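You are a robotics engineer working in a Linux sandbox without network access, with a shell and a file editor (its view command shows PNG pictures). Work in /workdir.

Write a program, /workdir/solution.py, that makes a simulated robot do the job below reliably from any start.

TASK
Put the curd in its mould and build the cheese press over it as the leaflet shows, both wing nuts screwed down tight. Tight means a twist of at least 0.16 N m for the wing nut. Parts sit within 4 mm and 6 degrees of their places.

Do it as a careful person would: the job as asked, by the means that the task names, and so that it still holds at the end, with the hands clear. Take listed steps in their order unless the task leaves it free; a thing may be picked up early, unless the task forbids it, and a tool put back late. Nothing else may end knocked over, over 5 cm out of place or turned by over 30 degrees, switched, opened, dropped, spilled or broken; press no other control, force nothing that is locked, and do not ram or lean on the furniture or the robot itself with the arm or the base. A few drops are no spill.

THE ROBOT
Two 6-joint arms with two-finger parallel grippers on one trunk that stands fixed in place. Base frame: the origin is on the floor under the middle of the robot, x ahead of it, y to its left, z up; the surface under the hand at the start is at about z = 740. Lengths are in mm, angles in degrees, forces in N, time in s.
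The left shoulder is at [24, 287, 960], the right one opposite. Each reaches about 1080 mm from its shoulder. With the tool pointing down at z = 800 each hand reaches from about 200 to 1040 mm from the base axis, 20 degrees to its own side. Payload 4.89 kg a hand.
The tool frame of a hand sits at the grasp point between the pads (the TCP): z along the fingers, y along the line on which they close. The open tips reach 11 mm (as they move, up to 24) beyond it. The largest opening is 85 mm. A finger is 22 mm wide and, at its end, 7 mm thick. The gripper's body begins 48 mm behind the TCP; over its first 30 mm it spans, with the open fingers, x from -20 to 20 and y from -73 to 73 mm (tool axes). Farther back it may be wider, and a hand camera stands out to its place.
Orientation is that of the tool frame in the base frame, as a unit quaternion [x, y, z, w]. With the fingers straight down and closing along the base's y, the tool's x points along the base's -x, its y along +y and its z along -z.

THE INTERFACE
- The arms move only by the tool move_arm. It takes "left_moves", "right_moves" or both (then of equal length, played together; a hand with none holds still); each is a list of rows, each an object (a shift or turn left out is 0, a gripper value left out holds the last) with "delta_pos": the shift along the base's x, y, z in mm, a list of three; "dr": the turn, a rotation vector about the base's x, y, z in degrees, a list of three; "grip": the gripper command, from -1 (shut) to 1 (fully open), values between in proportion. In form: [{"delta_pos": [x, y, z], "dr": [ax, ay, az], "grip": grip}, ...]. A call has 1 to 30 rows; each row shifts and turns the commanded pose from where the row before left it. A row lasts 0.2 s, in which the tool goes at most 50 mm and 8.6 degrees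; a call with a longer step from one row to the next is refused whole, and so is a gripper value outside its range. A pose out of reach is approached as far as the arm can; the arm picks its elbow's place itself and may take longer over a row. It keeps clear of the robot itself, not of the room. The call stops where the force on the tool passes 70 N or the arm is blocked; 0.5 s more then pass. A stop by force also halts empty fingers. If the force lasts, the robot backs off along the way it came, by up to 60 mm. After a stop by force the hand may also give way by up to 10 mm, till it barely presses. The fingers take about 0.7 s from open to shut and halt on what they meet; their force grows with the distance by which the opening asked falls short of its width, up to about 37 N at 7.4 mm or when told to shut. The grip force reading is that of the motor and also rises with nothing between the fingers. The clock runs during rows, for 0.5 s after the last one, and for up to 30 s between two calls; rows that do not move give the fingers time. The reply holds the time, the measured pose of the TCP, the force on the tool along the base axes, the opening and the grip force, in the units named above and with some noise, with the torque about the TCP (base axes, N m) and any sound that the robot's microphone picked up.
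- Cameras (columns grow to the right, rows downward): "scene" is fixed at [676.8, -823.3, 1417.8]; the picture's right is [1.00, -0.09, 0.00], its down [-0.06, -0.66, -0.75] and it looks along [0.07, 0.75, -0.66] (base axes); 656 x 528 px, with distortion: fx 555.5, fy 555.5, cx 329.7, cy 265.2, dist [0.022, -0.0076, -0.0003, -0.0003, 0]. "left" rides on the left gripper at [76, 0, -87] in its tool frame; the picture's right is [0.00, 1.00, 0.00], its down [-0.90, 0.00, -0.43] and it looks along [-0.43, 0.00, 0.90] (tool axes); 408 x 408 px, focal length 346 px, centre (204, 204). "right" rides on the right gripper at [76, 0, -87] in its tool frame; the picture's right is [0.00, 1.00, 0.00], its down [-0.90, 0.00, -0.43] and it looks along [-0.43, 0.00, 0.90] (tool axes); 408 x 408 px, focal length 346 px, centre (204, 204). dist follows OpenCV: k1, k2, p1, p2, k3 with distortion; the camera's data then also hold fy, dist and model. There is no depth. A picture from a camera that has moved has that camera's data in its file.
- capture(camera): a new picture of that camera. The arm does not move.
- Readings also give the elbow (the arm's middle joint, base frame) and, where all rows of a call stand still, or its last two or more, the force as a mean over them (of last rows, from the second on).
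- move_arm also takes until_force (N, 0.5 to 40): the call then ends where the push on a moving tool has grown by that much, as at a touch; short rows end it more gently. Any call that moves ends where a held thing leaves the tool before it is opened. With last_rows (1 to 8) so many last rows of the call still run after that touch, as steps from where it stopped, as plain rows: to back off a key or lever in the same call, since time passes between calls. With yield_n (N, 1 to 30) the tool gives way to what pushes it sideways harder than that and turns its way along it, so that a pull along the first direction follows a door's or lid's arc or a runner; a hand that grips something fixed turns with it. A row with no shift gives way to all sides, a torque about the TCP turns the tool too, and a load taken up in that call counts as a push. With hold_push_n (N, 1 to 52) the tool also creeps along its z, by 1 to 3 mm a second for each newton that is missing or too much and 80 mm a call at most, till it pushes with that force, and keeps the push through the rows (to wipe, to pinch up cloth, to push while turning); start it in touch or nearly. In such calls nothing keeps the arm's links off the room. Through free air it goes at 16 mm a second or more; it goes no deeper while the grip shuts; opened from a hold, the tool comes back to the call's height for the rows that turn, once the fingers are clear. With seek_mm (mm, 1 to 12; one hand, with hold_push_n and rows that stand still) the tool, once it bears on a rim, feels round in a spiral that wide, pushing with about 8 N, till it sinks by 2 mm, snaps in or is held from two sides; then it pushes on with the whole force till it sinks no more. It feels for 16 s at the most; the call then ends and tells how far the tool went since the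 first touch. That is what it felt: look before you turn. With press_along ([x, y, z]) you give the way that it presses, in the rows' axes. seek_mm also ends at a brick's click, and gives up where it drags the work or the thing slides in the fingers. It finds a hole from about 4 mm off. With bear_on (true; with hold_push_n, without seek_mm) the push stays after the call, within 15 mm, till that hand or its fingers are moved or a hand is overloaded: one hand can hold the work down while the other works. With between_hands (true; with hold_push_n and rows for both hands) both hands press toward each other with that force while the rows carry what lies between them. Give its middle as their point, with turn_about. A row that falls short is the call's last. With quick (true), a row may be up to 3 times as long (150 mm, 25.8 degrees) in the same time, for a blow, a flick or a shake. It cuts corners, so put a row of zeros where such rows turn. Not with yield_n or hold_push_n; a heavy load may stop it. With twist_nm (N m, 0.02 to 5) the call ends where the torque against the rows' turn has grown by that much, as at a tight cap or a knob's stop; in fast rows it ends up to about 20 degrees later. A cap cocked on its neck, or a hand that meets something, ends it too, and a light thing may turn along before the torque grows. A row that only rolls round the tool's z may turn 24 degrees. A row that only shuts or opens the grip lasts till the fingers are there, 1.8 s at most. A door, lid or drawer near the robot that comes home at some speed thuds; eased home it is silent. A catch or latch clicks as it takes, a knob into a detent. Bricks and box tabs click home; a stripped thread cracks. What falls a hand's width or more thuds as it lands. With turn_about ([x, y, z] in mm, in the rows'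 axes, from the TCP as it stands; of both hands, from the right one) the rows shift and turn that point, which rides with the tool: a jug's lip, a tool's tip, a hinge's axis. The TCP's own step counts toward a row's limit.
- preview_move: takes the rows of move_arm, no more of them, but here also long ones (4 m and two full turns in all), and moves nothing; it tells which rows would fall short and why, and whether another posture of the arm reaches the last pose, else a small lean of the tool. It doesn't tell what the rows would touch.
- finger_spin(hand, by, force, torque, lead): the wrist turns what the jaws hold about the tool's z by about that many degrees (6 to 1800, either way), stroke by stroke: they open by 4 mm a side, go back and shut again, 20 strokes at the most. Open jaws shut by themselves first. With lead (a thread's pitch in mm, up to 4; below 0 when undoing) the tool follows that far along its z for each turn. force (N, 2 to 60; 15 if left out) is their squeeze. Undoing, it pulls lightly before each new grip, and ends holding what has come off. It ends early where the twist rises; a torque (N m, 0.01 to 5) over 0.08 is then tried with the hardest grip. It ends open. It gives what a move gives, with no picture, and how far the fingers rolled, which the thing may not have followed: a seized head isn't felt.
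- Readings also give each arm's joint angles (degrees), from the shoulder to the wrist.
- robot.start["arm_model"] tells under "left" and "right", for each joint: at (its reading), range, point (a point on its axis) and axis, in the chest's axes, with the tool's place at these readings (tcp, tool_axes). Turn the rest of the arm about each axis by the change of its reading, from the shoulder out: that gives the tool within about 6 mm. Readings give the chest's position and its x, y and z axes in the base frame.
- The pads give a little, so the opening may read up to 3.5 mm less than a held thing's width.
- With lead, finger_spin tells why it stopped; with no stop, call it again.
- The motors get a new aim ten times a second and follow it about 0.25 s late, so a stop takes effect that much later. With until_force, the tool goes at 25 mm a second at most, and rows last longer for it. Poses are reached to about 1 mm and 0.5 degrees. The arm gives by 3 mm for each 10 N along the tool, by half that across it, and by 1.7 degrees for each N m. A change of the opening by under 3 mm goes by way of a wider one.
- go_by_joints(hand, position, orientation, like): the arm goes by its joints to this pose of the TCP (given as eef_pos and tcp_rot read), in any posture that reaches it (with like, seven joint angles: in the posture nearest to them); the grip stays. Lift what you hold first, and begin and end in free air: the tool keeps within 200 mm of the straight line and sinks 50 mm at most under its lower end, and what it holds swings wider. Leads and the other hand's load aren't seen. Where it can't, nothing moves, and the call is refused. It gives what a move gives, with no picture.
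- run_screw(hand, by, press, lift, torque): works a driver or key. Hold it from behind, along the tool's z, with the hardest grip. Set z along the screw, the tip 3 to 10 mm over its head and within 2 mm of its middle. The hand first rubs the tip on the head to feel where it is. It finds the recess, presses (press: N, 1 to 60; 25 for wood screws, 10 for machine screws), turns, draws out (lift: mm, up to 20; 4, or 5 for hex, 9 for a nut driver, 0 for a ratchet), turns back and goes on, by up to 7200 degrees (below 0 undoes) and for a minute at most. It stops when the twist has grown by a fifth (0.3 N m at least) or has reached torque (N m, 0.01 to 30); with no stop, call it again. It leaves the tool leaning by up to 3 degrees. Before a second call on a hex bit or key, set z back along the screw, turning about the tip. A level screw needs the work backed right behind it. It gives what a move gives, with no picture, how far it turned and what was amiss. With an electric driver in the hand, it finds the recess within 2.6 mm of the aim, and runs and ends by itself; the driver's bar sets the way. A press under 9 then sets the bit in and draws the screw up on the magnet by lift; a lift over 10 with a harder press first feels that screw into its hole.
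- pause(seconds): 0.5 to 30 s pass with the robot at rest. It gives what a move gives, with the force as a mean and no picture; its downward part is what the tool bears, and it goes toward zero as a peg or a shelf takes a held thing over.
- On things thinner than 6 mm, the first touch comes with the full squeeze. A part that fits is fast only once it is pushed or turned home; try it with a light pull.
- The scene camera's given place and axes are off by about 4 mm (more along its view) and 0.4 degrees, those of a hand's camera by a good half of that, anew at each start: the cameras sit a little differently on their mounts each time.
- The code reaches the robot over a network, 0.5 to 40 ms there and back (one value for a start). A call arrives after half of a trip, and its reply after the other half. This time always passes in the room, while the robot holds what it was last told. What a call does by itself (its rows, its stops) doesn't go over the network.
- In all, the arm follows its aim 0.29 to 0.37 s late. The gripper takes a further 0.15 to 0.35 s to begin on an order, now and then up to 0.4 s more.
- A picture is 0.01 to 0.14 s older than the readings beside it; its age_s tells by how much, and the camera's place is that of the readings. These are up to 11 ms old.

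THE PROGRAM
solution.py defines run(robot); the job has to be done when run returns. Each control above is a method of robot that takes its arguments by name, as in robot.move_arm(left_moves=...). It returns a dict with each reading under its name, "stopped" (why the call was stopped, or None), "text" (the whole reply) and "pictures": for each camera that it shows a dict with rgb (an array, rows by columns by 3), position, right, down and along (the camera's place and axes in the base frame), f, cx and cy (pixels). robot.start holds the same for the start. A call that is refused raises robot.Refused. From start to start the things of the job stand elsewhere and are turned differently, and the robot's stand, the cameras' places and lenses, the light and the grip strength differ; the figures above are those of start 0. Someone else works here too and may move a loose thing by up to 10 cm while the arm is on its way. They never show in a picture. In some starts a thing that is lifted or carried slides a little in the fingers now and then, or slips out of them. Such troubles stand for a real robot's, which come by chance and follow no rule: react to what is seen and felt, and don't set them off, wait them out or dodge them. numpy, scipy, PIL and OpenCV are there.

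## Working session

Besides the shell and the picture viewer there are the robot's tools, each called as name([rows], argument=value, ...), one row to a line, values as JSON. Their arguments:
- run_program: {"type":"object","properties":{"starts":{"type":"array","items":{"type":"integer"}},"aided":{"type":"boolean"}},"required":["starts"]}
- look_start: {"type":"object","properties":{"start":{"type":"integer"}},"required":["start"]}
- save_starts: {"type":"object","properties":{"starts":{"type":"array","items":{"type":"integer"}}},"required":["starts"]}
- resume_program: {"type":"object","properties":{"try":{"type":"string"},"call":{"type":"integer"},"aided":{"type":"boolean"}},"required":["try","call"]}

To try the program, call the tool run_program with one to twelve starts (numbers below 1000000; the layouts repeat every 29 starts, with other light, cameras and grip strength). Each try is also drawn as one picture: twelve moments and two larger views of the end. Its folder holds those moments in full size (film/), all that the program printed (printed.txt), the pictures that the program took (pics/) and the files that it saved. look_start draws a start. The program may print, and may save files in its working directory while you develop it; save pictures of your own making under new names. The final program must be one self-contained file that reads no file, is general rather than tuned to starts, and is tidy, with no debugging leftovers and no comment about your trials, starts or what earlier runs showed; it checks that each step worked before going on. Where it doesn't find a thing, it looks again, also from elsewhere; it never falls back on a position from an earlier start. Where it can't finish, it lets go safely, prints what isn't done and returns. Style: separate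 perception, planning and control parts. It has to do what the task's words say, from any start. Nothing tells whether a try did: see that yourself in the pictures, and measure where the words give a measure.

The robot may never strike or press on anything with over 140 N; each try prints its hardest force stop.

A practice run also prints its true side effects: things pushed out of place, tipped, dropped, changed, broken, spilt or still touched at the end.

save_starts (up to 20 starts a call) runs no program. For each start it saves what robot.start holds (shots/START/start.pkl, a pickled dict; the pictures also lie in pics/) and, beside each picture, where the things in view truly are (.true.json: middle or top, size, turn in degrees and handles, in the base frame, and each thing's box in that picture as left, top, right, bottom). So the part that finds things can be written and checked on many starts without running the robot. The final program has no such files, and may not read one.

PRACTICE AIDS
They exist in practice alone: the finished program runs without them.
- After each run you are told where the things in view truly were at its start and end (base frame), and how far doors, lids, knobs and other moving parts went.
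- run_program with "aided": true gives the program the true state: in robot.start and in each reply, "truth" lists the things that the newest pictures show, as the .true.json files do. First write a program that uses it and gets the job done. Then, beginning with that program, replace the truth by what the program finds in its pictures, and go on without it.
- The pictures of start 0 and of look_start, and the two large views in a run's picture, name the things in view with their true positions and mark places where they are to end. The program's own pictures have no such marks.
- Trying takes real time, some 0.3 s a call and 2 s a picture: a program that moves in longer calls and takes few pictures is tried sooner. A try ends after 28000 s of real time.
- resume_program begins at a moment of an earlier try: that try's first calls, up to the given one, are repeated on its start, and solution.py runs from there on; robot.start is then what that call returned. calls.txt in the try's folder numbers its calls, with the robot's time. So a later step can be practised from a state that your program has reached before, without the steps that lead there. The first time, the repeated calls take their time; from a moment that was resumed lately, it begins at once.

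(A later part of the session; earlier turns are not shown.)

```bash
cd /workdir && cat src/a_head.py src/b_cat.py
```

```text
"""Builds a cheese press over the curd, as the leaflet shows.

The file has five parts: geometry, the catalogue of the press's parts, perception (pictures to
poses), planning (poses to grasps, viewpoints and routes) and control (the arms and the job).
Lengths are in mm, angles in degrees, forces in N; a pose is a 4 x 4 matrix in the base frame.
"""
from copy import copy
from dataclasses import dataclass, replace
from functools import lru_cache, partial
from itertools import product

import cv2
import numpy as np
from numpy.linalg import inv as inverse
from scipy import ndimage
from scipy.spatial import ConvexHull
from scipy.spatial.distance import cdist
from scipy.spatial.transform import Rotation

# ------------------------------------------------------------------------------------------------
# Geometry
# ------------------------------------------------------------------------------------------------

X, Y, UP = np.eye(3)
FLAT = np.array([1.0, 1.0, 0.0])


def unit(v):
    v = np.asarray(v, float)
    return v / np.maximum(np.linalg.norm(v, axis=-1, keepdims=True), 1e-9)


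def spin(axis, degrees):
    return Rotation.from_rotvec(unit(axis) * degrees, degrees=True).as_matrix()


def turns(yaws):
    """The attitudes for several turns about the vertical."""
    return Rotation.from_rotvec(np.outer(yaws, UP), degrees=True).as_matrix()


def turn_between(before, after):
    """The rotation vector that takes one attitude into another."""
    return Rotation.from_matrix(after @ before.T).as_rotvec(degrees=True)


def heading(degrees):
    return np.array([np.cos(np.radians(degrees)), np.sin(np.radians(degrees)), 0.0])


def bearing(v):
    return np.degrees(np.arctan2(v[1], v[0]))


def angle(a, b):
    return np.degrees(np.arccos(np.clip(unit(a) @ unit(b), -1, 1)))


def apart(a, b):
    """The distance between points as seen from above."""
    return np.linalg.norm(np.asarray(a)[..., :2] - np.asarray(b)[..., :2], axis=-1)


def pose(attitude=np.eye(3), position=(0, 0, 0)):
    T = np.eye(4)
    T[:3, :3], T[:3, 3] = attitude, position
    return T


def shifted(T, by):
    return pose(T[:3, :3], T[:3, 3] + by)


def backed(tool, by):
    """The tool's pose after it has drawn back along its fingers."""
    return shifted(tool, -by * tool[:3, 2])


def turned(T, attitude, about):
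    """The pose T after a turn about a point."""
    return pose(attitude @ T[:3, :3], about + attitude @ (T[:3, 3] - about))


def place(T, points):
    return np.asarray(points, float) @ T[:3, :3].T + T[:3, 3]


def towards(start, goal, share):
    """The pose that lies this share of the way from start to goal."""
    turn = share * turn_between(start[:3, :3], goal[:3, :3])
    attitude = Rotation.from_rotvec(turn, degrees=True).as_matrix() @ start[:3, :3]
    return pose(attitude, (1 - share) * start[:3, 3] + share * goal[:3, 3])


def down(yaw):
    """The tool pointing down; at yaw 0 its camera is on the side of the robot."""
    return spin(UP, yaw) @ np.diag([-1.0, 1.0, -1.0])


def lathe(*profile, at=(0, 0), sides=36):
    """The corners of a turned shape with the given (radius, height) profile."""
    rim = np.array([heading(360 * i / sides) for i in range(sides)])
    return np.concatenate([rim * radius + [*at, z] for radius, z in profile])


def block(xs, ys, zs):
    return np.array(list(product(xs, ys, zs)), float)


class Solid:
    """A shape made of convex pieces, with sample points along all of its edges.

    marks are circles drawn on level faces: (radius, height, +1 on top or -1 below, x).
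    A solid with a mouth (its radius) is hollow, and what stands inside can be seen through there.
    Edges lower than seen_from are left out: a wall that mirrors the ground shows no foot.
    """

    def __init__(self, pieces, marks=(), spacing=4.0, mouth=0.0, seen_from=-np.inf):
        self.pieces, self.mouth, self.planes, samples = pieces, mouth, [], []
        for corners in pieces:
            hull = ConvexHull(corners)
            self.planes.append(np.unique(hull.equations.round(5), axis=0))
            for one, neighbours in enumerate(hull.neighbors):
                for other in neighbours[neighbours > one]:
                    faces = hull.equations[[one, other]]
                    if faces[0, :3] @ faces[1, :3] < 0.9999:
                        ends = np.intersect1d(hull.simplices[one], hull.simplices[other])
                        samples += self._along(*corners[ends], faces, spacing)
        for radius, z, side, x in marks:
            rim = lathe((radius / 0.99, z), at=(x, 0), sides=22)
            for a, b in zip(rim, np.roll(rim, 1, axis=0)):
                samples += self._along(a, b, np.array([[0, 0, side, -side * z]] * 2), 99)
        samples = [sample for sample in samples if sample[0][2] > seen_from]
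        self.points, self.tangents, self.faces, self.lengths = map(np.array, zip(*samples))
        bend = np.sum(self.faces[:, 0, :3] * self.faces[:, 1, :3], axis=1)
        self.sharp = (bend < 0.85) | (bend > 0.9999)
        self.outward = unit(self.faces[:, :, :3].sum(axis=1))
        self.corners = np.concatenate(pieces)
        self.middle = (self.corners.min(axis=0) + self.corners.max(axis=0)) / 2
        self.half = self.corners.max(axis=0) - self.middle
        self.radius = np.linalg.norm(self.corners - self.middle, axis=1).max()

    @staticmethod
    def _along(a, b, faces, spacing):
        length = np.linalg.norm(b - a)
        count = max(1, round(length / spacing))
        return [(a + (b - a) * (i + 0.5) / count, (b - a) / length, faces, length / count)
                for i in range(count)]

    def edges_seen(self, eyes):
        """For eyes in the solid's frame: which samples are on its outline, and which on creases."""
        facing = (eyes @ self.faces.reshape(-1, 4)[:, :3].T + self.faces[..., 3].ravel()) > 0
        one, other = facing[..., 0::2], facing[..., 1::2]
        return one ^ other, one & other & self.sharp

    def distance(self, points, limit):
        """About how near the points come to the solid (in its frame), if nearer than limit."""
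        points = points[np.all(np.abs(points - self.middle) < self.half + limit, axis=1)]
        return min((points @ planes[:, :3].T + planes[:, 3]).max(axis=1).min(initial=limit)
                   for planes in self.planes)

    def hides(self, points, eye):
        """Which of the points the solid hides from the eye (all in the solid's frame)."""
        hidden = np.zeros(len(points), bool)
        for planes in self.planes:
            start = points @ planes[:, :3].T + planes[:, 3] + 0.4
            slope = (eye - points) @ planes[:, :3].T
            cross = -start / np.where(np.abs(slope) < 1e-9, 1e-9, slope)
            enter = np.where(slope < 0, cross, 0).max(axis=1)
            leave = np.where(slope >= 0, cross, np.inf)
            way_out = np.minimum(leave.min(axis=1), 1)
            crossed = enter < way_out
            if self.mouth:
                by_wall = apart(points + way_out[:, None] * (eye - points), (0, 0)) > self.mouth
                crossed &= (enter > 0) | by_wall | (planes[leave.argmin(axis=1), 2] < 0.99)
            hidden |= crossed
        return hidden


# ------------------------------------------------------------------------------------------------
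# Catalogue: the parts (origin in the middle of the underside, z up), the hand and the leaflet
# ------------------------------------------------------------------------------------------------

TABLE = 740.0
ROD_X, ROD_TOP, PEG_SHOULDER = 77.0, 219.0, 18.0


@dataclass(eq=False)
class Kind:
    name: str
    colour: str
    solid: Solid
    round: bool = True
    reversible: bool = False


def wing(side):
    outline = [(6.5, 1.5), (10.5, 3.5), (21, 14.5), (20.5, 22), (13.5, 22), (6.5, 12)]
    return np.array([(side * x, y, z) for x, z in outline for y in (-1.8, 1.8)])


def bore(radius, top, bottom=0, x=0):
    return [(radius, top, 1, x), (radius, bottom, -1, x)]


BASE = Kind("base", "dark wood", Solid(
    [block((-104.5, 104.5), (-61.8, 61.8), (6, 32))]
    + [lathe((4, 32), (4, ROD_TOP), at=(x, 0), sides=12) for x in (-ROD_X, ROD_X)],
    [(44.5, 37.5, 1, 0), (48.5, 37.5, 1, 0)], 5), round=False)
ROD = Kind("rod with its foot", "grey", Solid(
    [lathe((7, 34), (7, 41), sides=12), lathe((3, 41), (3, ROD_TOP), sides=12)]))
BOARD = Kind("peg board", "dark wood", Solid(
    [block((-99.5, 99.5), (-49.5, 49.5), (0, 10))]), round=False)
PEG = Kind("peg", "dark wood", Solid(
    [lathe((8, 10), (8, PEG_SHOULDER), sides=12), lathe((3, PEG_SHOULDER), (3, 24), sides=8)]))
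PEG_PLACES = block((-65, 0, 65), (-26, 26), (0,))
SAUCER = Kind("saucer", "grey", Solid([lathe((36, 0), (59, 12))], mouth=58))
PAN = Kind("pan", "grey", Solid(
    [lathe((42, 0), (52.2, 20.5))], [(50, 20.5, 1, 0)], mouth=51, seen_from=1))
MOULD = Kind("mould", "grey", Solid(
    [lathe((34.5, 0), (34.5, 74))], [(31.5, 74, 1, 0)], mouth=31))
CURD = Kind("curd", "cream", Solid(
    [lathe((24, 0), (28.5, 5), (28.5, 49), (24, 54))]), reversible=True)
FOLLOWER = Kind("follower", "pale wood", Solid(
    [lathe((28.6, 0), (29.4, 12)), lathe((7, 12), (7, 30), (5, 33), sides=18)], spacing=3))
PUSHER = Kind("pusher", "blue", Solid(
    [lathe((23, 0), (23, 36))], bore(7.3, 36), 3), reversible=True)
BAR = Kind("bar", "pale wood", Solid(
    [block((-98, 98), (-16, 16), (0, 16))], bore(4.4, 16, x=-ROD_X) + bore(4.4, 16, x=ROD_X)),
    round=False, reversible=True)
SPRING = Kind("spring", "red", Solid(
    [lathe((8.5, 0.5), (8.5, 27.5), sides=24)], bore(5.5, 27.5, 0.5), 2), reversible=True)
WASHER = Kind("washer", "grey", Solid(
    [lathe((12.5, 0), (12.5, 5))], bore(4.2, 5), 2.5), reversible=True)
NUT = Kind("wing nut", "brass", Solid(
    [lathe((8, 0), (8, 12), sides=24), wing(1), wing(-1)], bore(3.6, 12), 2), round=False)
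PITCH = 1.25
FLAT_TOPS = {BOARD: 10, BAR: 16, BASE: 34}
LEVELS = np.array([0, PEG_SHOULDER, *FLAT_TOPS.values()])  # the heights at which things come to lie


@dataclass(eq=False)
class Thing:
    kind: Kind
    pose: np.ndarray
    quality: float = 0.0

    @property
    def middle(self):
        return place(self.pose, self.kind.solid.middle)

    @property
    def corners(self):
        return place(self.pose, self.kind.solid.corners)

    @property
    def points(self):
        return place(self.pose, self.kind.solid.points)

    @property
    def tilt(self):
        return angle(self.pose[:3, 2], UP)

    @property
    def flipped(self):
        """The pose with the other end up."""
        return turned(self.pose, spin(self.pose[:3, 0], 180), self.middle)

    def distance(self, points, limit):
        return self.kind.solid.distance(place(inverse(self.pose), points), limit)

    def depth(self, points):
        """How deep the points reach into the thing's main piece; below 0 if they stay outside."""
        planes = self.kind.solid.planes[0]
        heights = place(inverse(self.pose), points) @ planes[:, :3].T + planes[:, 3]
        return -heights.max(axis=-1).min()

    def gap(self, other, limit):
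        """About how much air there is between two things, if less than limit."""
        sizes = self.kind.solid.radius + other.kind.solid.radius
        if np.linalg.norm(self.middle - other.middle) > sizes + limit:
            return limit
        return min(self.distance(other.points, limit), other.distance(self.points, limit))


@dataclass(eq=False)
class Seat:
    """A step of the leaflet. Heights are above the table: level is that of the part's underside
    in its place, entry that of the rim or tip which it has to get past."""
    kind: Kind
    level: float
    entry: float
    x: float = 0.0
    centred_on: Kind = BASE
    tips_above: float = 0.0
    part: Thing = None

    @property
    def on_rod(self):
        return self.entry == ROD_TOP


def leaflet():
    """The steps in their order."""
    def pair(kind, level, **more):
        return [Seat(kind, level, ROD_TOP, x, **more) for x in (-ROD_X, ROD_X)]

    return [Seat(PAN, 34, 38), Seat(MOULD, 38, 56),
            Seat(CURD, 42, 112, centred_on=MOULD, tips_above=114),
            Seat(FOLLOWER, 96, 112, centred_on=MOULD), Seat(PUSHER, 108, 129, centred_on=FOLLOWER),
            Seat(BAR, 144, ROD_TOP), *pair(SPRING, 160), Seat(BAR, 188, ROD_TOP),
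            *pair(WASHER, 204, tips_above=205), *pair(NUT, 209)]


MOUNT = pose(spin(Y, -25.47) @ spin(UP, 90), (76, 0, -86.7))
WIDE_OPEN = 85.0


def tip_reach(opening):
    """How far the finger tips stand out beyond the TCP at this opening."""
    return -32.8 + np.sqrt(57.0 ** 2 - (opening / 2 - 5.8) ** 2)


def finger_pieces(opening):
    """The pads and knuckles at this opening, as convex pieces in the tool frame."""
    half, tip = opening / 2, tip_reach(opening)
    pad = np.concatenate([block((-11, 11), (half, half + 7), (tip,)),
                          block((-11, 11), (half, half + 12.5), (tip - 7, tip - 38))])
    knuckle = np.concatenate([block((-14, 14), (half, half + 15), (tip - 34,)),
                              block((-20, 20), (half - 4, half + 31), (tip - 45,)),
                              block((-20, 20), (half - 4, 45 + 0.33 * opening), (-48, -78))])
    return [piece * [1, side, 1] for piece in (pad, knuckle) for side in (1, -1)]


@lru_cache(maxsize=None)
def hand(opening):
    """The whole hand with its camera, at an opening in whole mm."""
    body = [block((-22, 22), (-45, 45), (-48, -98)), lathe((42, -96), (42, -205), sides=12),
            block((20, 100), (-18, 18), (-76, -115)), block((-58, -20), (-18, 18), (-78, -120))]
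    return Kind("hand", "grey", Solid(finger_pieces(opening) + body, spacing=7))


PADS = Kind("open pads, short of their rounded tips", "grey", Solid(
    [np.concatenate([block((11,), (44, 49.1), (-26.8, 7.6)),
                     block((-11,), (42.5, 49.1), (-26.8, 7.6))]) * [1, side, 1]
     for side in (1, -1)], spacing=1.5))
```

```bash
cd /workdir && cat src/d_plan.py | head -300
```

```text
# ------------------------------------------------------------------------------------------------
# Planning
# ------------------------------------------------------------------------------------------------

APPROACH = 45.0  # from how far back the hand comes straight in


class Linkage:
    """The geometry of one arm, in the posture that it starts in."""
    UPPER, FORE, OFFSET, WRIST, TOOL, GIRTH = 425.0, 392.0, 134.0, 100.0, 242.0, 66.0
    LOW = np.array([-165, -90, 10, -60, 15, -166.0])
    HIGH = np.array([165, 108, 158, 268, 165, 166.0])

    def __init__(self, shoulder):
        self.shoulder, self.side = shoulder, np.sign(shoulder[1])

    def joints(self, T):
        """The six joint angles for a pose of the tool; the elbow is straight if it is too far."""
        x, z = T[:3, 0], T[:3, 2]
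        wrist = T[:3, 3] - self.TOOL * z - self.shoulder
        reach = np.sqrt(max(wrist[:2] @ wrist[:2] - self.OFFSET ** 2, 1))
        swivel = bearing(wrist) + np.degrees(np.arctan2(self.side * self.OFFSET, reach))
        ahead, aside = heading(swivel), heading(swivel + 90)
        dip = np.arctan2(-z[2], z @ ahead)
        link = np.sin(dip) * ahead + np.cos(dip) * UP
        out, up = reach - self.WRIST * np.sin(dip), wrist[2] - self.WRIST * np.cos(dip)
        excess = out ** 2 + up ** 2 - self.UPPER ** 2 - self.FORE ** 2
        elbow = np.arccos(np.clip(excess / (2 * self.UPPER * self.FORE), -1, 1))
        lift = np.arctan2(out, up) - np.arctan2(self.FORE * np.sin(elbow),
                                                self.UPPER + self.FORE * np.cos(elbow))
        swing = np.arccos(np.clip(-self.side * (z @ aside), -1, 1))
        roll = np.arctan2(self.side * (np.cross(link, x) @ z), -link @ x)
        angles = np.degrees([lift, elbow, lift + elbow + np.pi / 2 - dip, swing, roll])
        return np.array([-self.side * swivel, *angles])

    def reaches(self, T):
        q = self.joints(T)
        return bool(np.all((q > self.LOW) & (q < self.HIGH)))

    def turn_left(self, T):
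        """How far the wrist can still turn clockwise."""
        return self.side * self.joints(T)[5] + self.HIGH[5]

    def drawn_in(self, T):
        """The pose itself, or one as much nearer to the shoulder as it takes to reach it."""
        for _ in range(100):
            if self.joints(T)[2] > self.LOW[2]:
                break
            T = shifted(T, 4 * unit((self.shoulder - T[:3, 3]) * FLAT))
        return T

    def _axes(self, q):
        ahead, aside = heading(-self.side * q[0]), heading(90 - self.side * q[0])
        slopes = np.radians([q[1], q[1] + q[2], q[1] + q[2] - q[3] + 90, q[1] + q[2] - q[3] + 180])
        return -self.side * aside, np.outer(np.sin(slopes), ahead) + np.outer(np.cos(slopes), UP)

    def attitude(self, q):
        inward, (_, _, link, forward) = self._axes(q)
        z = np.sin(np.radians(q[4])) * forward + np.cos(np.radians(q[4])) * inward
        x = spin(-self.side * z, q[5]) @ -link
        return np.stack([x, np.cross(z, x), z], axis=1)

    def spine(self, T):
        """Points along the middle of the forearm and the wrist."""
        inward, (upper, fore, link, _) = self._axes(self.joints(T))
        legs = [self.shoulder + self.UPPER * upper, self.FORE * fore, self.OFFSET * inward,
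                self.WRIST * link]
        bends = np.cumsum(legs, axis=0)
        return np.concatenate([np.linspace(a, b, 12) for a, b in zip(bends, bends[1:])])


@dataclass(eq=False)
class Grip:
    """A place to pinch a part: its y is the closing line, its z the plain way in; depth is how
    far the finger tips best go past it."""
    frame: np.ndarray
    width: float
    depth: float


def grip(at, width, depth, attitude=down(0)):
    return Grip(pose(attitude, at), width, depth)


# The first grip of each kind is the one to build with; the others serve to lay it out afresh.
GRIPS = {
    BASE: [grip((ROD_X, 0, 200), 8, 14)],
    PAN: [grip((0, 47.3, 16), 4, 8, spin(X, -26.5) @ down(0))],
    MOULD: [grip((0, 0, 60), 69, 18)],
    CURD: [grip((0, 0, 43), 57, 10)],
    FOLLOWER: [grip((0, 0, 24), 14, 9), grip((0, 0, 6), 59, 6)],
    PUSHER: [grip((0, 0, 23), 46, 12)],
    BAR: [grip((-8, 0, 9), 32, 7), grip((50, 0, 9), 32, 7), grip((-50, 0, 9), 32, 7)],
    SPRING: [grip((0, 0, 18), 17.5, 10)],
    WASHER: [grip((0, 0, 3), 25, 4)],
    NUT: [grip((0, 0, 7), 16, 5.5), grip((0, 0, 18), 42, 8, down(90)), grip((16, 0, 17), 3.6, 4)],
}

# A nut on its rod isn't squeezed, for an off-centre grip would rock the press. The pads stand
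# loosely beside the hub, and their edges take the wings along after a lag.
CRANK_HOLD, CRANK_OPENING, CRANK_LAG = pose(down(0), (0, 0, 27)), 21.0, 37.0
WINGS_CLEAR = 54.0  # the opening at which the hand turns freely round the wings


@dataclass(eq=False)
class Grasp:
    """start is the part's pose, one of those that look alike; hold is the tool's pose in it."""
    link: Linkage
    start: np.ndarray
    hold: np.ndarray
    width: float
    opening: float


def cheapest(options, extra_cost):
    """Of (cost, option) pairs, the one that is cheapest with its extra cost added, or None."""
    best = None
    for cost, option in sorted(options, key=lambda pair: pair[0]):
        if best and cost >= best[0]:
            break
        cost += extra_cost(option)
        if cost < (best[0] if best else np.inf):
            best = cost, option
    return best


def lowest(tool, opening):
    return (hand(round(opening)).solid.corners @ tool[2, :3]).min() + tool[2, 3]


def gaps(bench, link, tool, opening, ignored=(), load=None, limit=12.0):
    """The air that the arm, the hand and its load leave to each obstacle, up to a limit."""
    movers = [Thing(hand(round(opening)), tool)] + ([load] if load else [])
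    spine = link.spine(tool)

    def air(thing):
        rough = np.linalg.norm(spine - thing.middle, axis=1).min() - thing.kind.solid.radius
        to_spine = rough if rough > link.GIRTH + limit else cdist(spine, thing.points).min()
        return min(to_spine - link.GIRTH, *(mover.gap(thing, limit) for mover in movers))

    found = [air(thing) for thing in bench.things + bench.suspected if thing not in ignored]
    found += [bench.room_at(np.concatenate([mover.corners for mover in movers])).min(),
              bench.room_at(spine).min() - link.GIRTH, spine[:, 2].min() - link.GIRTH - TABLE - 15]
    return np.minimum(found, limit)


def is_open_above(bench, link, tool, opening, ignored):
    """Whether the hand can rise from this pose, as straight up as the arm's reach allows."""
    top = link.drawn_in(shifted(tool, 230 * UP))
    return all(gaps(bench, link, towards(tool, top, share), opening, ignored, limit=1).min() > 0.8
               for share in np.arange(0.07, 0.7, 0.1))


def crowding(bench, link, tool, width, opening, ignored):
    """What it costs to come in to this pose open and to close there; infinite if it can't be."""
    if not (link.reaches(tool) and link.reaches(backed(tool, APPROACH))):
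        return np.inf
    least = np.inf
    for back, wide in ((0, opening), (0, width), (APPROACH / 2, opening), (APPROACH, opening)):
        least = np.minimum(least, gaps(bench, link, backed(tool, back), wide, ignored))
        if least.min() < 0.8:
            return np.inf
    if not is_open_above(bench, link, backed(tool, APPROACH), opening, ignored):
        return np.inf
    q = link.joints(tool)
    return 9 * np.sum((1 - least / 12) ** 3) + abs(q[5]) / 120 + max(0, 30 - q[2]) / 20


def holds(thing, ground, plain):
    """The (cost, start, hold, width) of ways to pinch a thing; plain ones serve for building."""
    kind = thing.kind
    ends = [thing.pose, thing.flipped] if kind.reversible and thing.tilt > 45 else [thing.pose]
    starts = [end @ pose(spin(UP, yaw)) for end in ends
              for yaw in range(0, 360, 15 if kind.round else 180)]
    leans = [(roll, pose(spin(Y, pitch) @ spin(X, roll)))
             for pitch in ((0,) if plain else range(0, 360, 10))
             for roll in ((0,) if plain or kind.round else (0, -9, 9, -17, 17))]
    grips = enumerate(GRIPS[kind][:1] if plain else GRIPS[kind])
    for (rank, pinch), start, (roll, lean) in product(grips, starts, leans):
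        frame = start @ pinch.frame @ lean
        slant, skew, steep = frame[2, :3] * [1, 1, -1]
        if steep < 0.5 or abs(skew) > 0.46:
            continue
        touches = place(start @ pinch.frame, np.outer([1, -1], Y) * pinch.width / 2)
        tip, height = tip_reach(pinch.width), touches[:, 2].min() - ground - 0.6
        aside = np.sign(slant) * max(0, 11 - height / (abs(slant) + steep)) * (abs(slant) > 0.15)
        for shy, dodge in product((0, 2, 4, 6), (0,) if plain else (0, -6, 6)):
            tool = frame @ pose(position=(aside + dodge, 0, pinch.depth - tip))
            tool = backed(tool, shy + max(0, ground + 0.6 - lowest(tool, pinch.width)) / steep)
            cover = min(tip - place(inverse(tool), touches)[:, 2].max(), 11 - abs(aside + dodge))
            if cover > 0.6:
                cost = (np.degrees(np.arccos(min(steep, 1))) / 12 + abs(roll) / 5 + 1.5 * rank
                        + 0.7 * shy + 0.3 * abs(dodge) + 0.8 * max(0, 4 - cover))
                yield cost, start, inverse(start) @ tool, pinch.width


def rough_holds(thing, ground):
    """Holds from above across whatever comes between the pads; the thing may shift in them."""
    for yaw, dodge in product(range(0, 360, 15), (0, -6, 6)):
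        frame = pose(down(yaw), thing.middle) @ pose(position=(dodge, 0, 0))
        points = place(inverse(frame) @ thing.pose, thing.kind.solid.points)
        across = points[np.abs(points[:, 0]) < 11, 1]
        width, depth = np.ptp(across), min(6, thing.middle[2] - ground - 1)
        if width < 72:
            tool = frame @ pose(position=(0, across.min() + width / 2, depth - tip_reach(width)))
            yield 14 + 0.3 * abs(dodge) + width / 8, thing.pose, inverse(thing.pose) @ tool, width


def grasps(links, options):
    """Each way to pinch a thing with each arm, the fingers opened wide or just enough."""
    for (cost, start, hold, width), link, spare in product(options, links, (19, 10)):
        cost += 2.5 * (spare < 19) + apart(start[:3, 3], link.shoulder) / 400
        yield cost, Grasp(link, start, hold, width, min(width + spare, WIDE_OPEN))


def repetition(bench, tool):
    """What it costs to try this pose of the hand, where one much like it has failed before."""
    failures = np.array([np.linalg.norm((tool - failed)[:3, 3]) for failed in bench.failed_grasps
                         if np.abs(tool - failed)[:3, :3].max() < 0.3])
    return np.inf if np.sum(failures < 6) > 1 else 8 * np.sum(failures < 25)


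def picking_cost(bench, thing, grasp):
    tool = grasp.start @ grasp.hold
    if lowest(tool, grasp.opening) < TABLE + 0.3 or not grasp.link.reaches(tool):
        return np.inf
    if thing.kind is not PAN and Thing(hand(round(grasp.width + 6)), tool).gap(thing, 3) < 0.3:
        return np.inf
    crowded = crowding(bench, grasp.link, tool, grasp.width, grasp.opening, [thing])
    return crowded + repetition(bench, tool)


def seatings(bench, link, seat, target, hold, ignored):
    """The cost and the yaw with which this arm best brings a part to its seat, or None."""
    width = GRIPS[seat.kind][0].width
    options = []
    for yaw in range(0, 360, 180 if seat.kind is BAR else 10):
        tool = target @ pose(spin(UP, yaw)) @ hold
        if link.reaches(shifted(tool, UP * (seat.entry - seat.level + 25))):
            options.append((abs(link.turn_left(tool) - 315) / 10 * (seat.kind is NUT), yaw))
    return cheapest(options, lambda yaw: crowding(
        bench, link, target @ pose(spin(UP, yaw)) @ hold, width, width + 10, ignored))


def builders(bench, links, seat, target, ignored):
    """The arms that can bring a part to this seat, each with what that costs."""
    pinch = GRIPS[seat.kind][0]
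    hold = backed(pinch.frame, tip_reach(pinch.width) - pinch.depth)
    found = {link: seatings(bench, link, seat, target, hold, ignored) for link in links}
    return {link: best[0] for link, best in found.items() if best}


def plan_plain_grasp(bench, able, thing):
    """The cost and the grasp with which a thing can go straight to its seat, or None."""
    if thing.tilt > 0.5:
        return None
    options = grasps(able, holds(thing, bench.ground_under(thing), True))
    options = [(cost + able[grasp.link], grasp) for cost, grasp in options]
    return cheapest(options, lambda grasp: picking_cost(bench, thing, grasp))


def plan_lift(bench, thing, grasp, tool):
    """Where to take a thing first: straight up, or out along the fingers from under the press."""
    if is_open_above(bench, grasp.link, tool, grasp.width, [thing]):
        return shifted(tool, 15 * UP)
    return backed(tool, APPROACH)


def plan_stroke(link, nut):
    """The pose astride a nut's wings that leaves the wrist most room to turn it."""
    tools = [nut.pose @ pose(spin(UP, yaw)) @ CRANK_HOLD for yaw in (0, 180)]
    return max(tools, key=lambda tool: link.turn_left(tool) * link.reaches(tool))


def plan_cranking_arm(bench, links, nut, ignored):
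    """The arm that best reaches a nut on its rod, or None."""
    options = [(apart(nut.middle, link.shoulder) / 100, link) for link in links]
    best = cheapest(options, lambda link: crowding(
        bench, link, plan_stroke(link, nut), CRANK_OPENING, WINGS_CLEAR, ignored))


def burdens(thing, loose):
    """The smaller parts that lie on a thing or lean against it."""
    return [other for other in loose
            if other.kind.solid.radius < 0.7 * thing.kind.solid.radius and other.gap(thing, 3) < 3]


def lies_on_press(thing):
    return thing.corners[:, 2].min() > TABLE + 30


def laid_out(thing, start, hold, width, opening):
    """The most upright pose on the table that the hand can give a thing with this hold."""
    for leaving in (0, 10, 20, 30, 45, 60, 75, 90, 180):
        rest = Thing(thing.kind, levelled(start, start[:3, 3], leaving))
        rest.pose = shifted(rest.pose, UP * (TABLE - rest.corners[:, 2].min()))
        tool = rest.pose @ hold
```

```bash
cd /workdir && cat src/d_plan.py | tail -n +301; cat src/e_arm.py
```

```text
        if tool[2, 2] < -0.45 and min(lowest(tool, width), lowest(tool, opening)) > TABLE - 1.2:
            return rest
    return None


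def free_places(bench, thing, links, avoided):
    """The (cost, point) of open places on the table that the arms reach with ease."""
    taken = (bench.room <= 0) | (bench.inland < 25)
    for other in [other for other in bench.things if other is not thing] + list(avoided):
        taken |= footprint(other.corners, taken.shape, AREA[0, 0])
    space = CELL * ndimage.distance_transform_edt(~taken) - thing.kind.solid.half[:2].min()
    cost = np.maximum(0, 75 - space) / 8 + apart(AREA, thing.middle) / 120
    for link in links:
        far = apart(AREA, link.shoulder)
        cost += np.maximum(0, np.abs(far - 640) - 170) / 25 + np.maximum(0, far - 885) / 3
    cost[space < 14] = np.inf
    for spacing in range(40, 100, 2):
        cell = np.unravel_index(np.argmin(cost), cost.shape)
        if np.isfinite(cost[cell]):
            yield cost[cell], AREA[cell]
            cost[apart(AREA, AREA[cell]) < spacing] = np.inf


def plan_rest(bench, thing, grasp, builder, avoided=()):
    """A pose on open table, handy for the builder, that the grasp can give the thing, or None."""
    rest = laid_out(thing, grasp.start, grasp.hold, grasp.width, grasp.opening)
    if rest is None:
        return None
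    options, handy_places = [], 0
    for cost, point in free_places(bench, thing, {grasp.link, builder}, avoided):
        handy = plan_plain_grasp(bench, {builder: 0}, Thing(thing.kind, pose(position=point)))
        moved = shifted(rest.pose, (point - rest.middle) * FLAT)
        options += [(cost + 25 * (not handy) + abs(yaw) / 150, turned(moved, spin(UP, yaw), point))
                    for yaw in range(-180, 180, 20)]
        handy_places += bool(handy)
        if handy_places == 8:
            break

    def extra_cost(goal):
        there, tool = Thing(thing.kind, goal), goal @ grasp.hold
        if not grasp.link.reaches(tool) or bench.at(bench.inland, there.corners).min() < 12:
            return np.inf
        air = min(there.gap(other, 30) for other in [*bench.things, *avoided] if other is not thing)
        if min(air, bench.room_at(there.corners).min()) < 12:
            return np.inf
        crowded = crowding(bench, grasp.link, tool, grasp.width, grasp.opening, [thing])
        if there.tilt > 25:  # it will have to be taken once more, aslant from its top side
            again = pose(down(bearing(goal[:3, 2])) @ spin(Y, 50), there.middle + 15 * UP)
            crowded += min(15, crowding(bench, builder, again, grasp.width, WIDE_OPEN, [thing]))
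        return (30 - air) / 6 + crowded

    best = cheapest(options, extra_cost)


def plan_laying_out(bench, links, thing, builder, avoided=()):
    """A grasp and a goal that leave the thing in the open and as upright as can be, or None."""
    options, ground = [], bench.ground_under(thing)
    for cost, start, hold, width in [*holds(thing, ground, False), *rough_holds(thing, ground)]:
        rest = laid_out(thing, start, hold, width, min(width + 19, WIDE_OPEN))
        if rest:
            lean = angle((rest.pose @ hold)[:3, 2], -UP)
            cost += lean / 25 + rest.tilt / 7 + 14 * (rest.tilt > 25)
            options.append((cost, start, hold, width))
    options = [(cost + 2 * (grasp.link is not builder), grasp)
               for cost, grasp in grasps(links, options)]
    for _ in range(6):
        best = cheapest(options, lambda grasp: picking_cost(bench, thing, grasp))
        if best is None:
            return None
        grasp = best[1]
        goal = plan_rest(bench, thing, grasp, builder, avoided)
        if goal is not None:
            return grasp, goal
        options = [(cost, other) for cost, other in options if other.link is not grasp.link
                   or angle(other.hold[:3, 2], grasp.hold[:3, 2]) > 5]
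    return None


def rake_stops(bench, thing, way, drop):
    """The (cost, shift) of places one way from a thing, short of where it would fall by more than
    drop; the cost is below 0 where it lies freer."""
    def air(there):
        rim = min(bench.at(bench.inland, there.corners).min(), bench.room_at(there.corners).min())
        found = [there.gap(other, 45) for other in bench.things if other is not thing]
        return np.array(found + [min(rim - 15, 45)])

    before, foot = air(thing), bench.ground_under(thing)
    heights = bench.ground(foot + 1)[..., 2]
    for length in range(10, 140, 10):
        there = Thing(thing.kind, shifted(thing.pose, length * way))
        after, fall = air(there), foot - bench.at(heights, there.middle + 4 * way)
        if any(after < before.clip(max=0) - 2) or fall > drop:
            return
        yield np.sum(before - after) / 4 + length / 40 + 1, length * way


def rake_starts(thing, ground, attitude, way):
    """The (cost, pose) of the shut fingers just behind a thing that is high enough to be pushed,
    and just over it, to draw it by its top."""
    points = np.concatenate([hand(0).solid.corners, hand(0).solid.points]) @ attitude.T
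    foot = points[points[:, 2] < points[:, 2].min() + 1].mean(axis=0)
    height, under = thing.corners[:, 2].max() - ground, thing.middle * FLAT + ground * UP - foot
    behind = ((points[points[:, 2] < foot[2] + max(height, 1)] - foot) @ way).max()
    behind += ((thing.middle - thing.corners) @ way).max() + 3
    if height > 9:
        yield 0, pose(attitude, under - behind * way + 3 * UP)
    ahead = max(7, ((thing.corners[thing.corners[:, 2] > ground + height - 1.5]
                     - thing.middle) @ way).max() - 2)
    yield 6, pose(attitude, under + ahead * way + (height + 2) * UP)


def plan_rake(bench, links, thing, drop):
    """The arm, the start and the shift that best rake a thing out of a tight spot, or None."""
    attitudes = [down(yaw) for yaw in range(0, 360, 30)]
    attitudes += [down(yaw) @ spin(heading(side), lean) for yaw, side, lean
                  in product(range(0, 360, 30), range(0, 360, 90), (18, 36, 52))]
    options, ground = [], bench.ground_under(thing)
    for turn in turns(range(0, 360, 15)):
        way = turn[:, 0]
        stops = list(rake_stops(bench, thing, way, drop))
        least = min([0] + [cost for cost, _ in stops])
        for attitude in turn @ attitudes if least < 0 else []:
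            for (cost, tool), link in product(rake_starts(thing, ground, attitude, way), links):
                cost += least + angle(attitude[:, 2], -UP) / 15
                options.append((cost, (link, tool, stops, least)))

    def best_stop(link, tool, stops):
        passed = []
        for cost, shift in stops:
            if gaps(bench, link, shifted(tool, shift), 0, [thing], limit=1).min() < 0.8:
                break
            passed += [(cost, shift)] * bool(cost < 0)
        return cheapest(passed, lambda shift: crowding(
            bench, link, shifted(tool, shift), 0, 0, [thing]) / 5)

    def extra_cost(option):
        link, tool, stops, least = option
        cost = crowding(bench, link, tool, 0, 0, []) / 2 + repetition(bench, tool)
        stop = np.isfinite(cost) and best_stop(link, tool, stops)
        return cost + stop[0] - least if stop else np.inf

    best = cheapest(options, extra_cost)
    return best and (*best[1][:2], best_stop(*best[1][:3])[1])


def plan_views(bench, link, thing):
    """Up to three poses of the tool from which its camera sees the thing from well-spread sides."""
    options = []
    for yaw, lean, further in product(range(0, 360, 20), (0, 15, 30), (0, 60, 140)):
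        attitude = down(yaw) @ spin(Y, -lean)
        sight = attitude @ MOUNT[:3, 2]
        eye = thing.middle - sight * (150 + thing.kind.solid.radius + further)
        tool = pose(attitude, eye - attitude @ MOUNT[:3, 3])
        if link.reaches(tool) and lowest(tool, WIDE_OPEN) > thing.corners[:, 2].max() + 38:
            options.append((lean / 8 + further / 30 + abs(link.joints(tool)[5]) / 60, tool))

    def extra_cost(tool):
        eye = (tool @ MOUNT)[:3, 3]
        top = thing.middle + UP * thing.kind.solid.half[2]
        hidden = any(other.kind.solid.hides(place(inverse(other.pose), [top]),
                                            place(inverse(other.pose), eye))[0]
                     for other in bench.things if other is not thing)
        if gaps(bench, link, tool, WIDE_OPEN, limit=20).min() < 20:
            return np.inf
        return 8 * hidden

    chosen = []
    for _ in range(3):
        sights = [(tool @ MOUNT)[:3, 2] for tool in chosen]
        nearness = [max([0] + [40 - angle((tool @ MOUNT)[:3, 2], sight) for sight in sights])
                    for _, tool in options]
        best = cheapest([(cost + near / 3, tool) for (cost, tool), near in zip(options, nearness)
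                         if near < 30], extra_cost)
        chosen += [best[1]] if best else []
    return sorted(chosen, key=lambda tool: link.joints(tool)[5])


def plan_calibration(link, base):
    """Poses over the base that turn the camera to three sides of it."""
    sides = [down(yaw - 20 * link.side) for yaw in (-110, 0, 110)]
    return [pose(side, base.middle * FLAT + back * side[:, 0] + UP * (TABLE + height))
            for side, back, height in zip(sides, (50, 30, 20), (300, 265, 265))]


def plan_lookouts(bench, link, point, facing):
    """Poses from which the camera overlooks the table around a point, facing out (0) or back."""
    point = np.minimum(point, [np.inf, bench.wall - 240, np.inf])
    sides = [down(bearing(point - link.shoulder) + facing + yaw) for yaw in (-60, 0, 60)]
    tools = [pose(side, point * FLAT + 70 * side[:, 0] + UP * (TABLE + 290)) for side in sides]
    return [tool for tool in map(link.drawn_in, tools) if link.reaches(tool)]


def plan_high_route(link, start, goal):
    """A route above all that can stand on the table, for when the map isn't to be trusted."""
    height = max(start[2, 3], goal[2, 3], TABLE + 290)
    line = ground_track(link, start, goal)
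    return [link.drawn_in(shifted(T, UP * height)) for T in line] + [goal]


def ground_track(link, start, goal):
    """Poses at no height on the straight way from start to goal, turned as the wrist turns best."""
    first, last = link.joints(start), link.joints(goal)
    turn = np.linalg.norm(turn_between(start[:3, :3], goal[:3, :3]))
    turn = max(turn, abs(last[5] - first[5]) - 30)
    count = int(max(apart(start[:3, 3], goal[:3, 3]) / 30, turn / 8)) + 2
    return [pose(link.attitude(q), at * FLAT) for q, at in
            zip(np.linspace(first, last, count), np.linspace(start[:3, 3], goal[:3, 3], count))]


def plan_route(bench, link, start, goal, opening, floor, load=None):
    """Poses that lead straight up, across no higher than the way demands, and down to the goal."""
    line = ground_track(link, start, goal)

    def is_clear(tool):
        carried = load and Thing(load.kind, tool @ inverse(start) @ load.pose)
        if min(lowest(tool, opening), carried.corners[:, 2].min() if load else np.inf) < floor:
            return False
        return gaps(bench, link, tool, opening, [load], carried, 22).min() >= 22

    heights = []
    for T in line:
        height = max(min(start[2, 3], goal[2, 3]), heights[-1] - 30 if heights else start[2, 3])
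        while height < TABLE + 380 and not is_clear(link.drawn_in(shifted(T, UP * height))):
            height += 10
        heights.append(height)
    heights[-1] = max(heights[-1], goal[2, 3])
    steps = np.abs(np.subtract.outer(*[np.arange(len(line))] * 2))
    heights = np.max(heights - 30 * np.maximum(steps - 1, 0), axis=1)
    return [link.drawn_in(shifted(T, UP * height)) for T, height in zip(line, heights)] + [goal]


def sweep_of(base, shift):
    return [Thing(BASE, shifted(base.pose, share * shift)) for share in (0.3, 0.65, 1)]


def plan_drag(bench, links, base, loose):
    """The least shift of the base that brings both rods within reach, and the parts in its way.
    Drawn by one rod it follows truly only along its length, so a sideways shift counts for more."""
    tops = place(base.pose, block((-ROD_X, 0, ROD_X), (0,), (ROD_TOP + 75,)))
    shifts = [length * heading(way) for length in range(10, 160, 10) for way in range(0, 360, 15)]

    def within_reach(point):
        return any(link.reaches(pose(down(0), point)) for link in links)

    def in_the_way(shift):
        sweep = sweep_of(base, shift)
        return [thing for thing in bench.things if thing is not base and shift.any()
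                and min(thing.gap(ghost, 20) for ghost in sweep) < min(20, thing.gap(base, 20) - 1)]

    def extra_cost(shift):
        there = Thing(BASE, shifted(base.pose, shift))
        fixed = [thing.gap(there, 20) for thing in in_the_way(shift) if thing not in loose]
        if shift.any() and min(fixed + [bench.at(bench.inland, there.corners).min()]) < 10:
            return np.inf
        return 30 * len(in_the_way(shift))

    options = [(np.linalg.norm(shift) + 2 * abs(shift @ base.pose[:3, 1]), shift)
               for shift in [np.zeros(3)] + shifts if all(map(within_reach, tops + shift))]
    best = cheapest(options, extra_cost)
    return best and (best[1], in_the_way(best[1]))


# ------------------------------------------------------------------------------------------------
# Control
# ------------------------------------------------------------------------------------------------

LIGHT, FIRM, STRONG = 3.0, 6.0, 9.0  # the forces at which a feeling move ends


class Mishap(Exception):
    """A step has gone wrong; it can be tried again after a fresh look."""


class Stuck(Exception):
    """The job cannot go on."""


def rows_between(start, goal, step):
    shift, turn = goal[:3, 3] - start[:3, 3], turn_between(start[:3, :3], goal[:3, :3])
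    count = int(max(np.linalg.norm(shift) / step, np.linalg.norm(turn) / 8.3)) + 1
    return [{"delta_pos": list(shift / count), "dr": list(turn / count)}] * count


def grip_row(opening):
    return {"grip": 2 * opening / WIDE_OPEN - 1}


class Arm:
    """One arm with its gripper and its camera; load is the thing that it carries, by the grasp."""

    def __init__(self, robot, side):
        start = robot.start
        self.robot, self.side, self.camera = robot, side, Camera()
        self.link = Linkage(np.add(start["chest position"], start["arm_model"][side]["point"][0]))
        self.load = self.grasp = None
        self.read(start)

    def read(self, reply):
        attitude = Rotation.from_quat(reply[f"{self.side}_tcp_rot"]).as_matrix()
        self.tool = pose(attitude, reply[f"{self.side}_eef_pos"])
        self.opening = reply[f"{self.side}_opening"]
        self.squeeze = reply[f"{self.side}_grasp_force"]
        self.twist = -np.dot(reply[f"{self.side}_moment"], attitude[:, 2])
        if self.load:
            self.load.pose = self.tool @ inverse(self.grasp.hold)

    def pause(self, seconds=0.5):
        self.read(self.robot.pause(seconds=seconds))

    def look(self):
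        self.pause()
        picture = self.robot.capture(camera=self.side)["pictures"][self.side]
        return View(picture, self.camera, self.tool, self.opening)

    def is_pinching(self, width):
        return max(1.5, width - 5) < self.opening < width + 5 and self.squeeze > 12

    def play(self, rows, **options):
        """Plays rows of moves, and tells whether the robot stopped them early."""
        for first in range(0, len(rows), 30):
            reply = self.robot.move_arm(**{f"{self.side}_moves": rows[first:first + 30]}, **options)
            self.read(reply)
            if reply["stopped"] and self.load:
                self.pause(1)
            if self.load and self.opening < max(1.5, self.grasp.width - 12):
                raise Mishap(f"The {self.load.kind.name} has slipped from the fingers")
            if reply["stopped"]:
                return True
        return False

    def follow(self, route, opening=None):
        """Goes through free air: up to the route's first pose, across, and down to its last."""
        legs = [rows_between(a, b, 40) for a, b in zip([self.tool] + route, route)]
        corner = {} if opening is None else grip_row(opening)
        stopped = self.play(legs[0] + [corner] + sum(legs[1:-1], []) + [{}] + legs[-1])
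        if stopped or np.linalg.norm(self.tool[:3, 3] - route[-1][:3, 3]) > 15:
            raise Mishap(f"The {self.side} arm was held up on its way")

    def feel(self, goal, force):
        """Goes slowly to the goal, and tells whether it has touched something before that."""
        return self.play(rows_between(self.tool, goal, 4), until_force=force)

    def settle(self, goal, within):
        """Corrects the last small error, which matters most across the vertical."""
        for _ in range(7):
            shift = (goal[:3, 3] - self.tool[:3, 3]) * [1, 1, 0.5]
            turn = turn_between(self.tool[:3, :3], goal[:3, :3]) * [0.6, 0.6, 1.3]
            if max(np.linalg.norm(shift), np.linalg.norm(turn)) < within:
                return
            if self.play(rows_between(self.tool, towards(self.tool, goal, 0.7), 4)):
                raise Mishap(f"The {self.side} arm has met something")

    def open_to(self, opening):
        self.load = None
        self.play([grip_row(opening)])

    def close_on(self, width):
        """Shuts the fingers by small steps, so that they don't strike what they meet."""
        steps = np.arange(self.opening - 4, max(width - 8, 5.5), -4)
        self.play([grip_row(opening) for opening in [*steps, 0]])
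        if not self.is_pinching(width):
            self.pause(1.5)  # the gripper is slow to begin at times

    def back_off(self):
        """Draws the open fingers back the way that they came in."""
        self.play(rows_between(self.tool, self.link.drawn_in(backed(self.tool, APPROACH)), 12))

    def wipe(self, shift):
        """Draws the finger tips along, bearing lightly on what is under them."""
        self.play([{}] * 4 + rows_between(self.tool, shifted(self.tool, shift), 5), hold_push_n=5)

    def seek(self):
        """Feels round for the hole under what it holds, and lets it sink in."""
        self.play([{}] * 3, hold_push_n=2, seek_mm=3)

    def roll(self, degrees, step, **options):
        """Turns the hand clockwise about the vertical, and tells whether it was stopped early."""
        count = int(abs(degrees) / step) + 1
        return self.play([{"dr": [0, 0, -degrees / count]}] * count, **options)

    def mean_twist(self):
        """The torque with which the hand bears clockwise on what it holds."""
        twists = []
        for _ in range(3):
            self.pause()
            twists.append(self.twist)
        return np.mean(twists)
```

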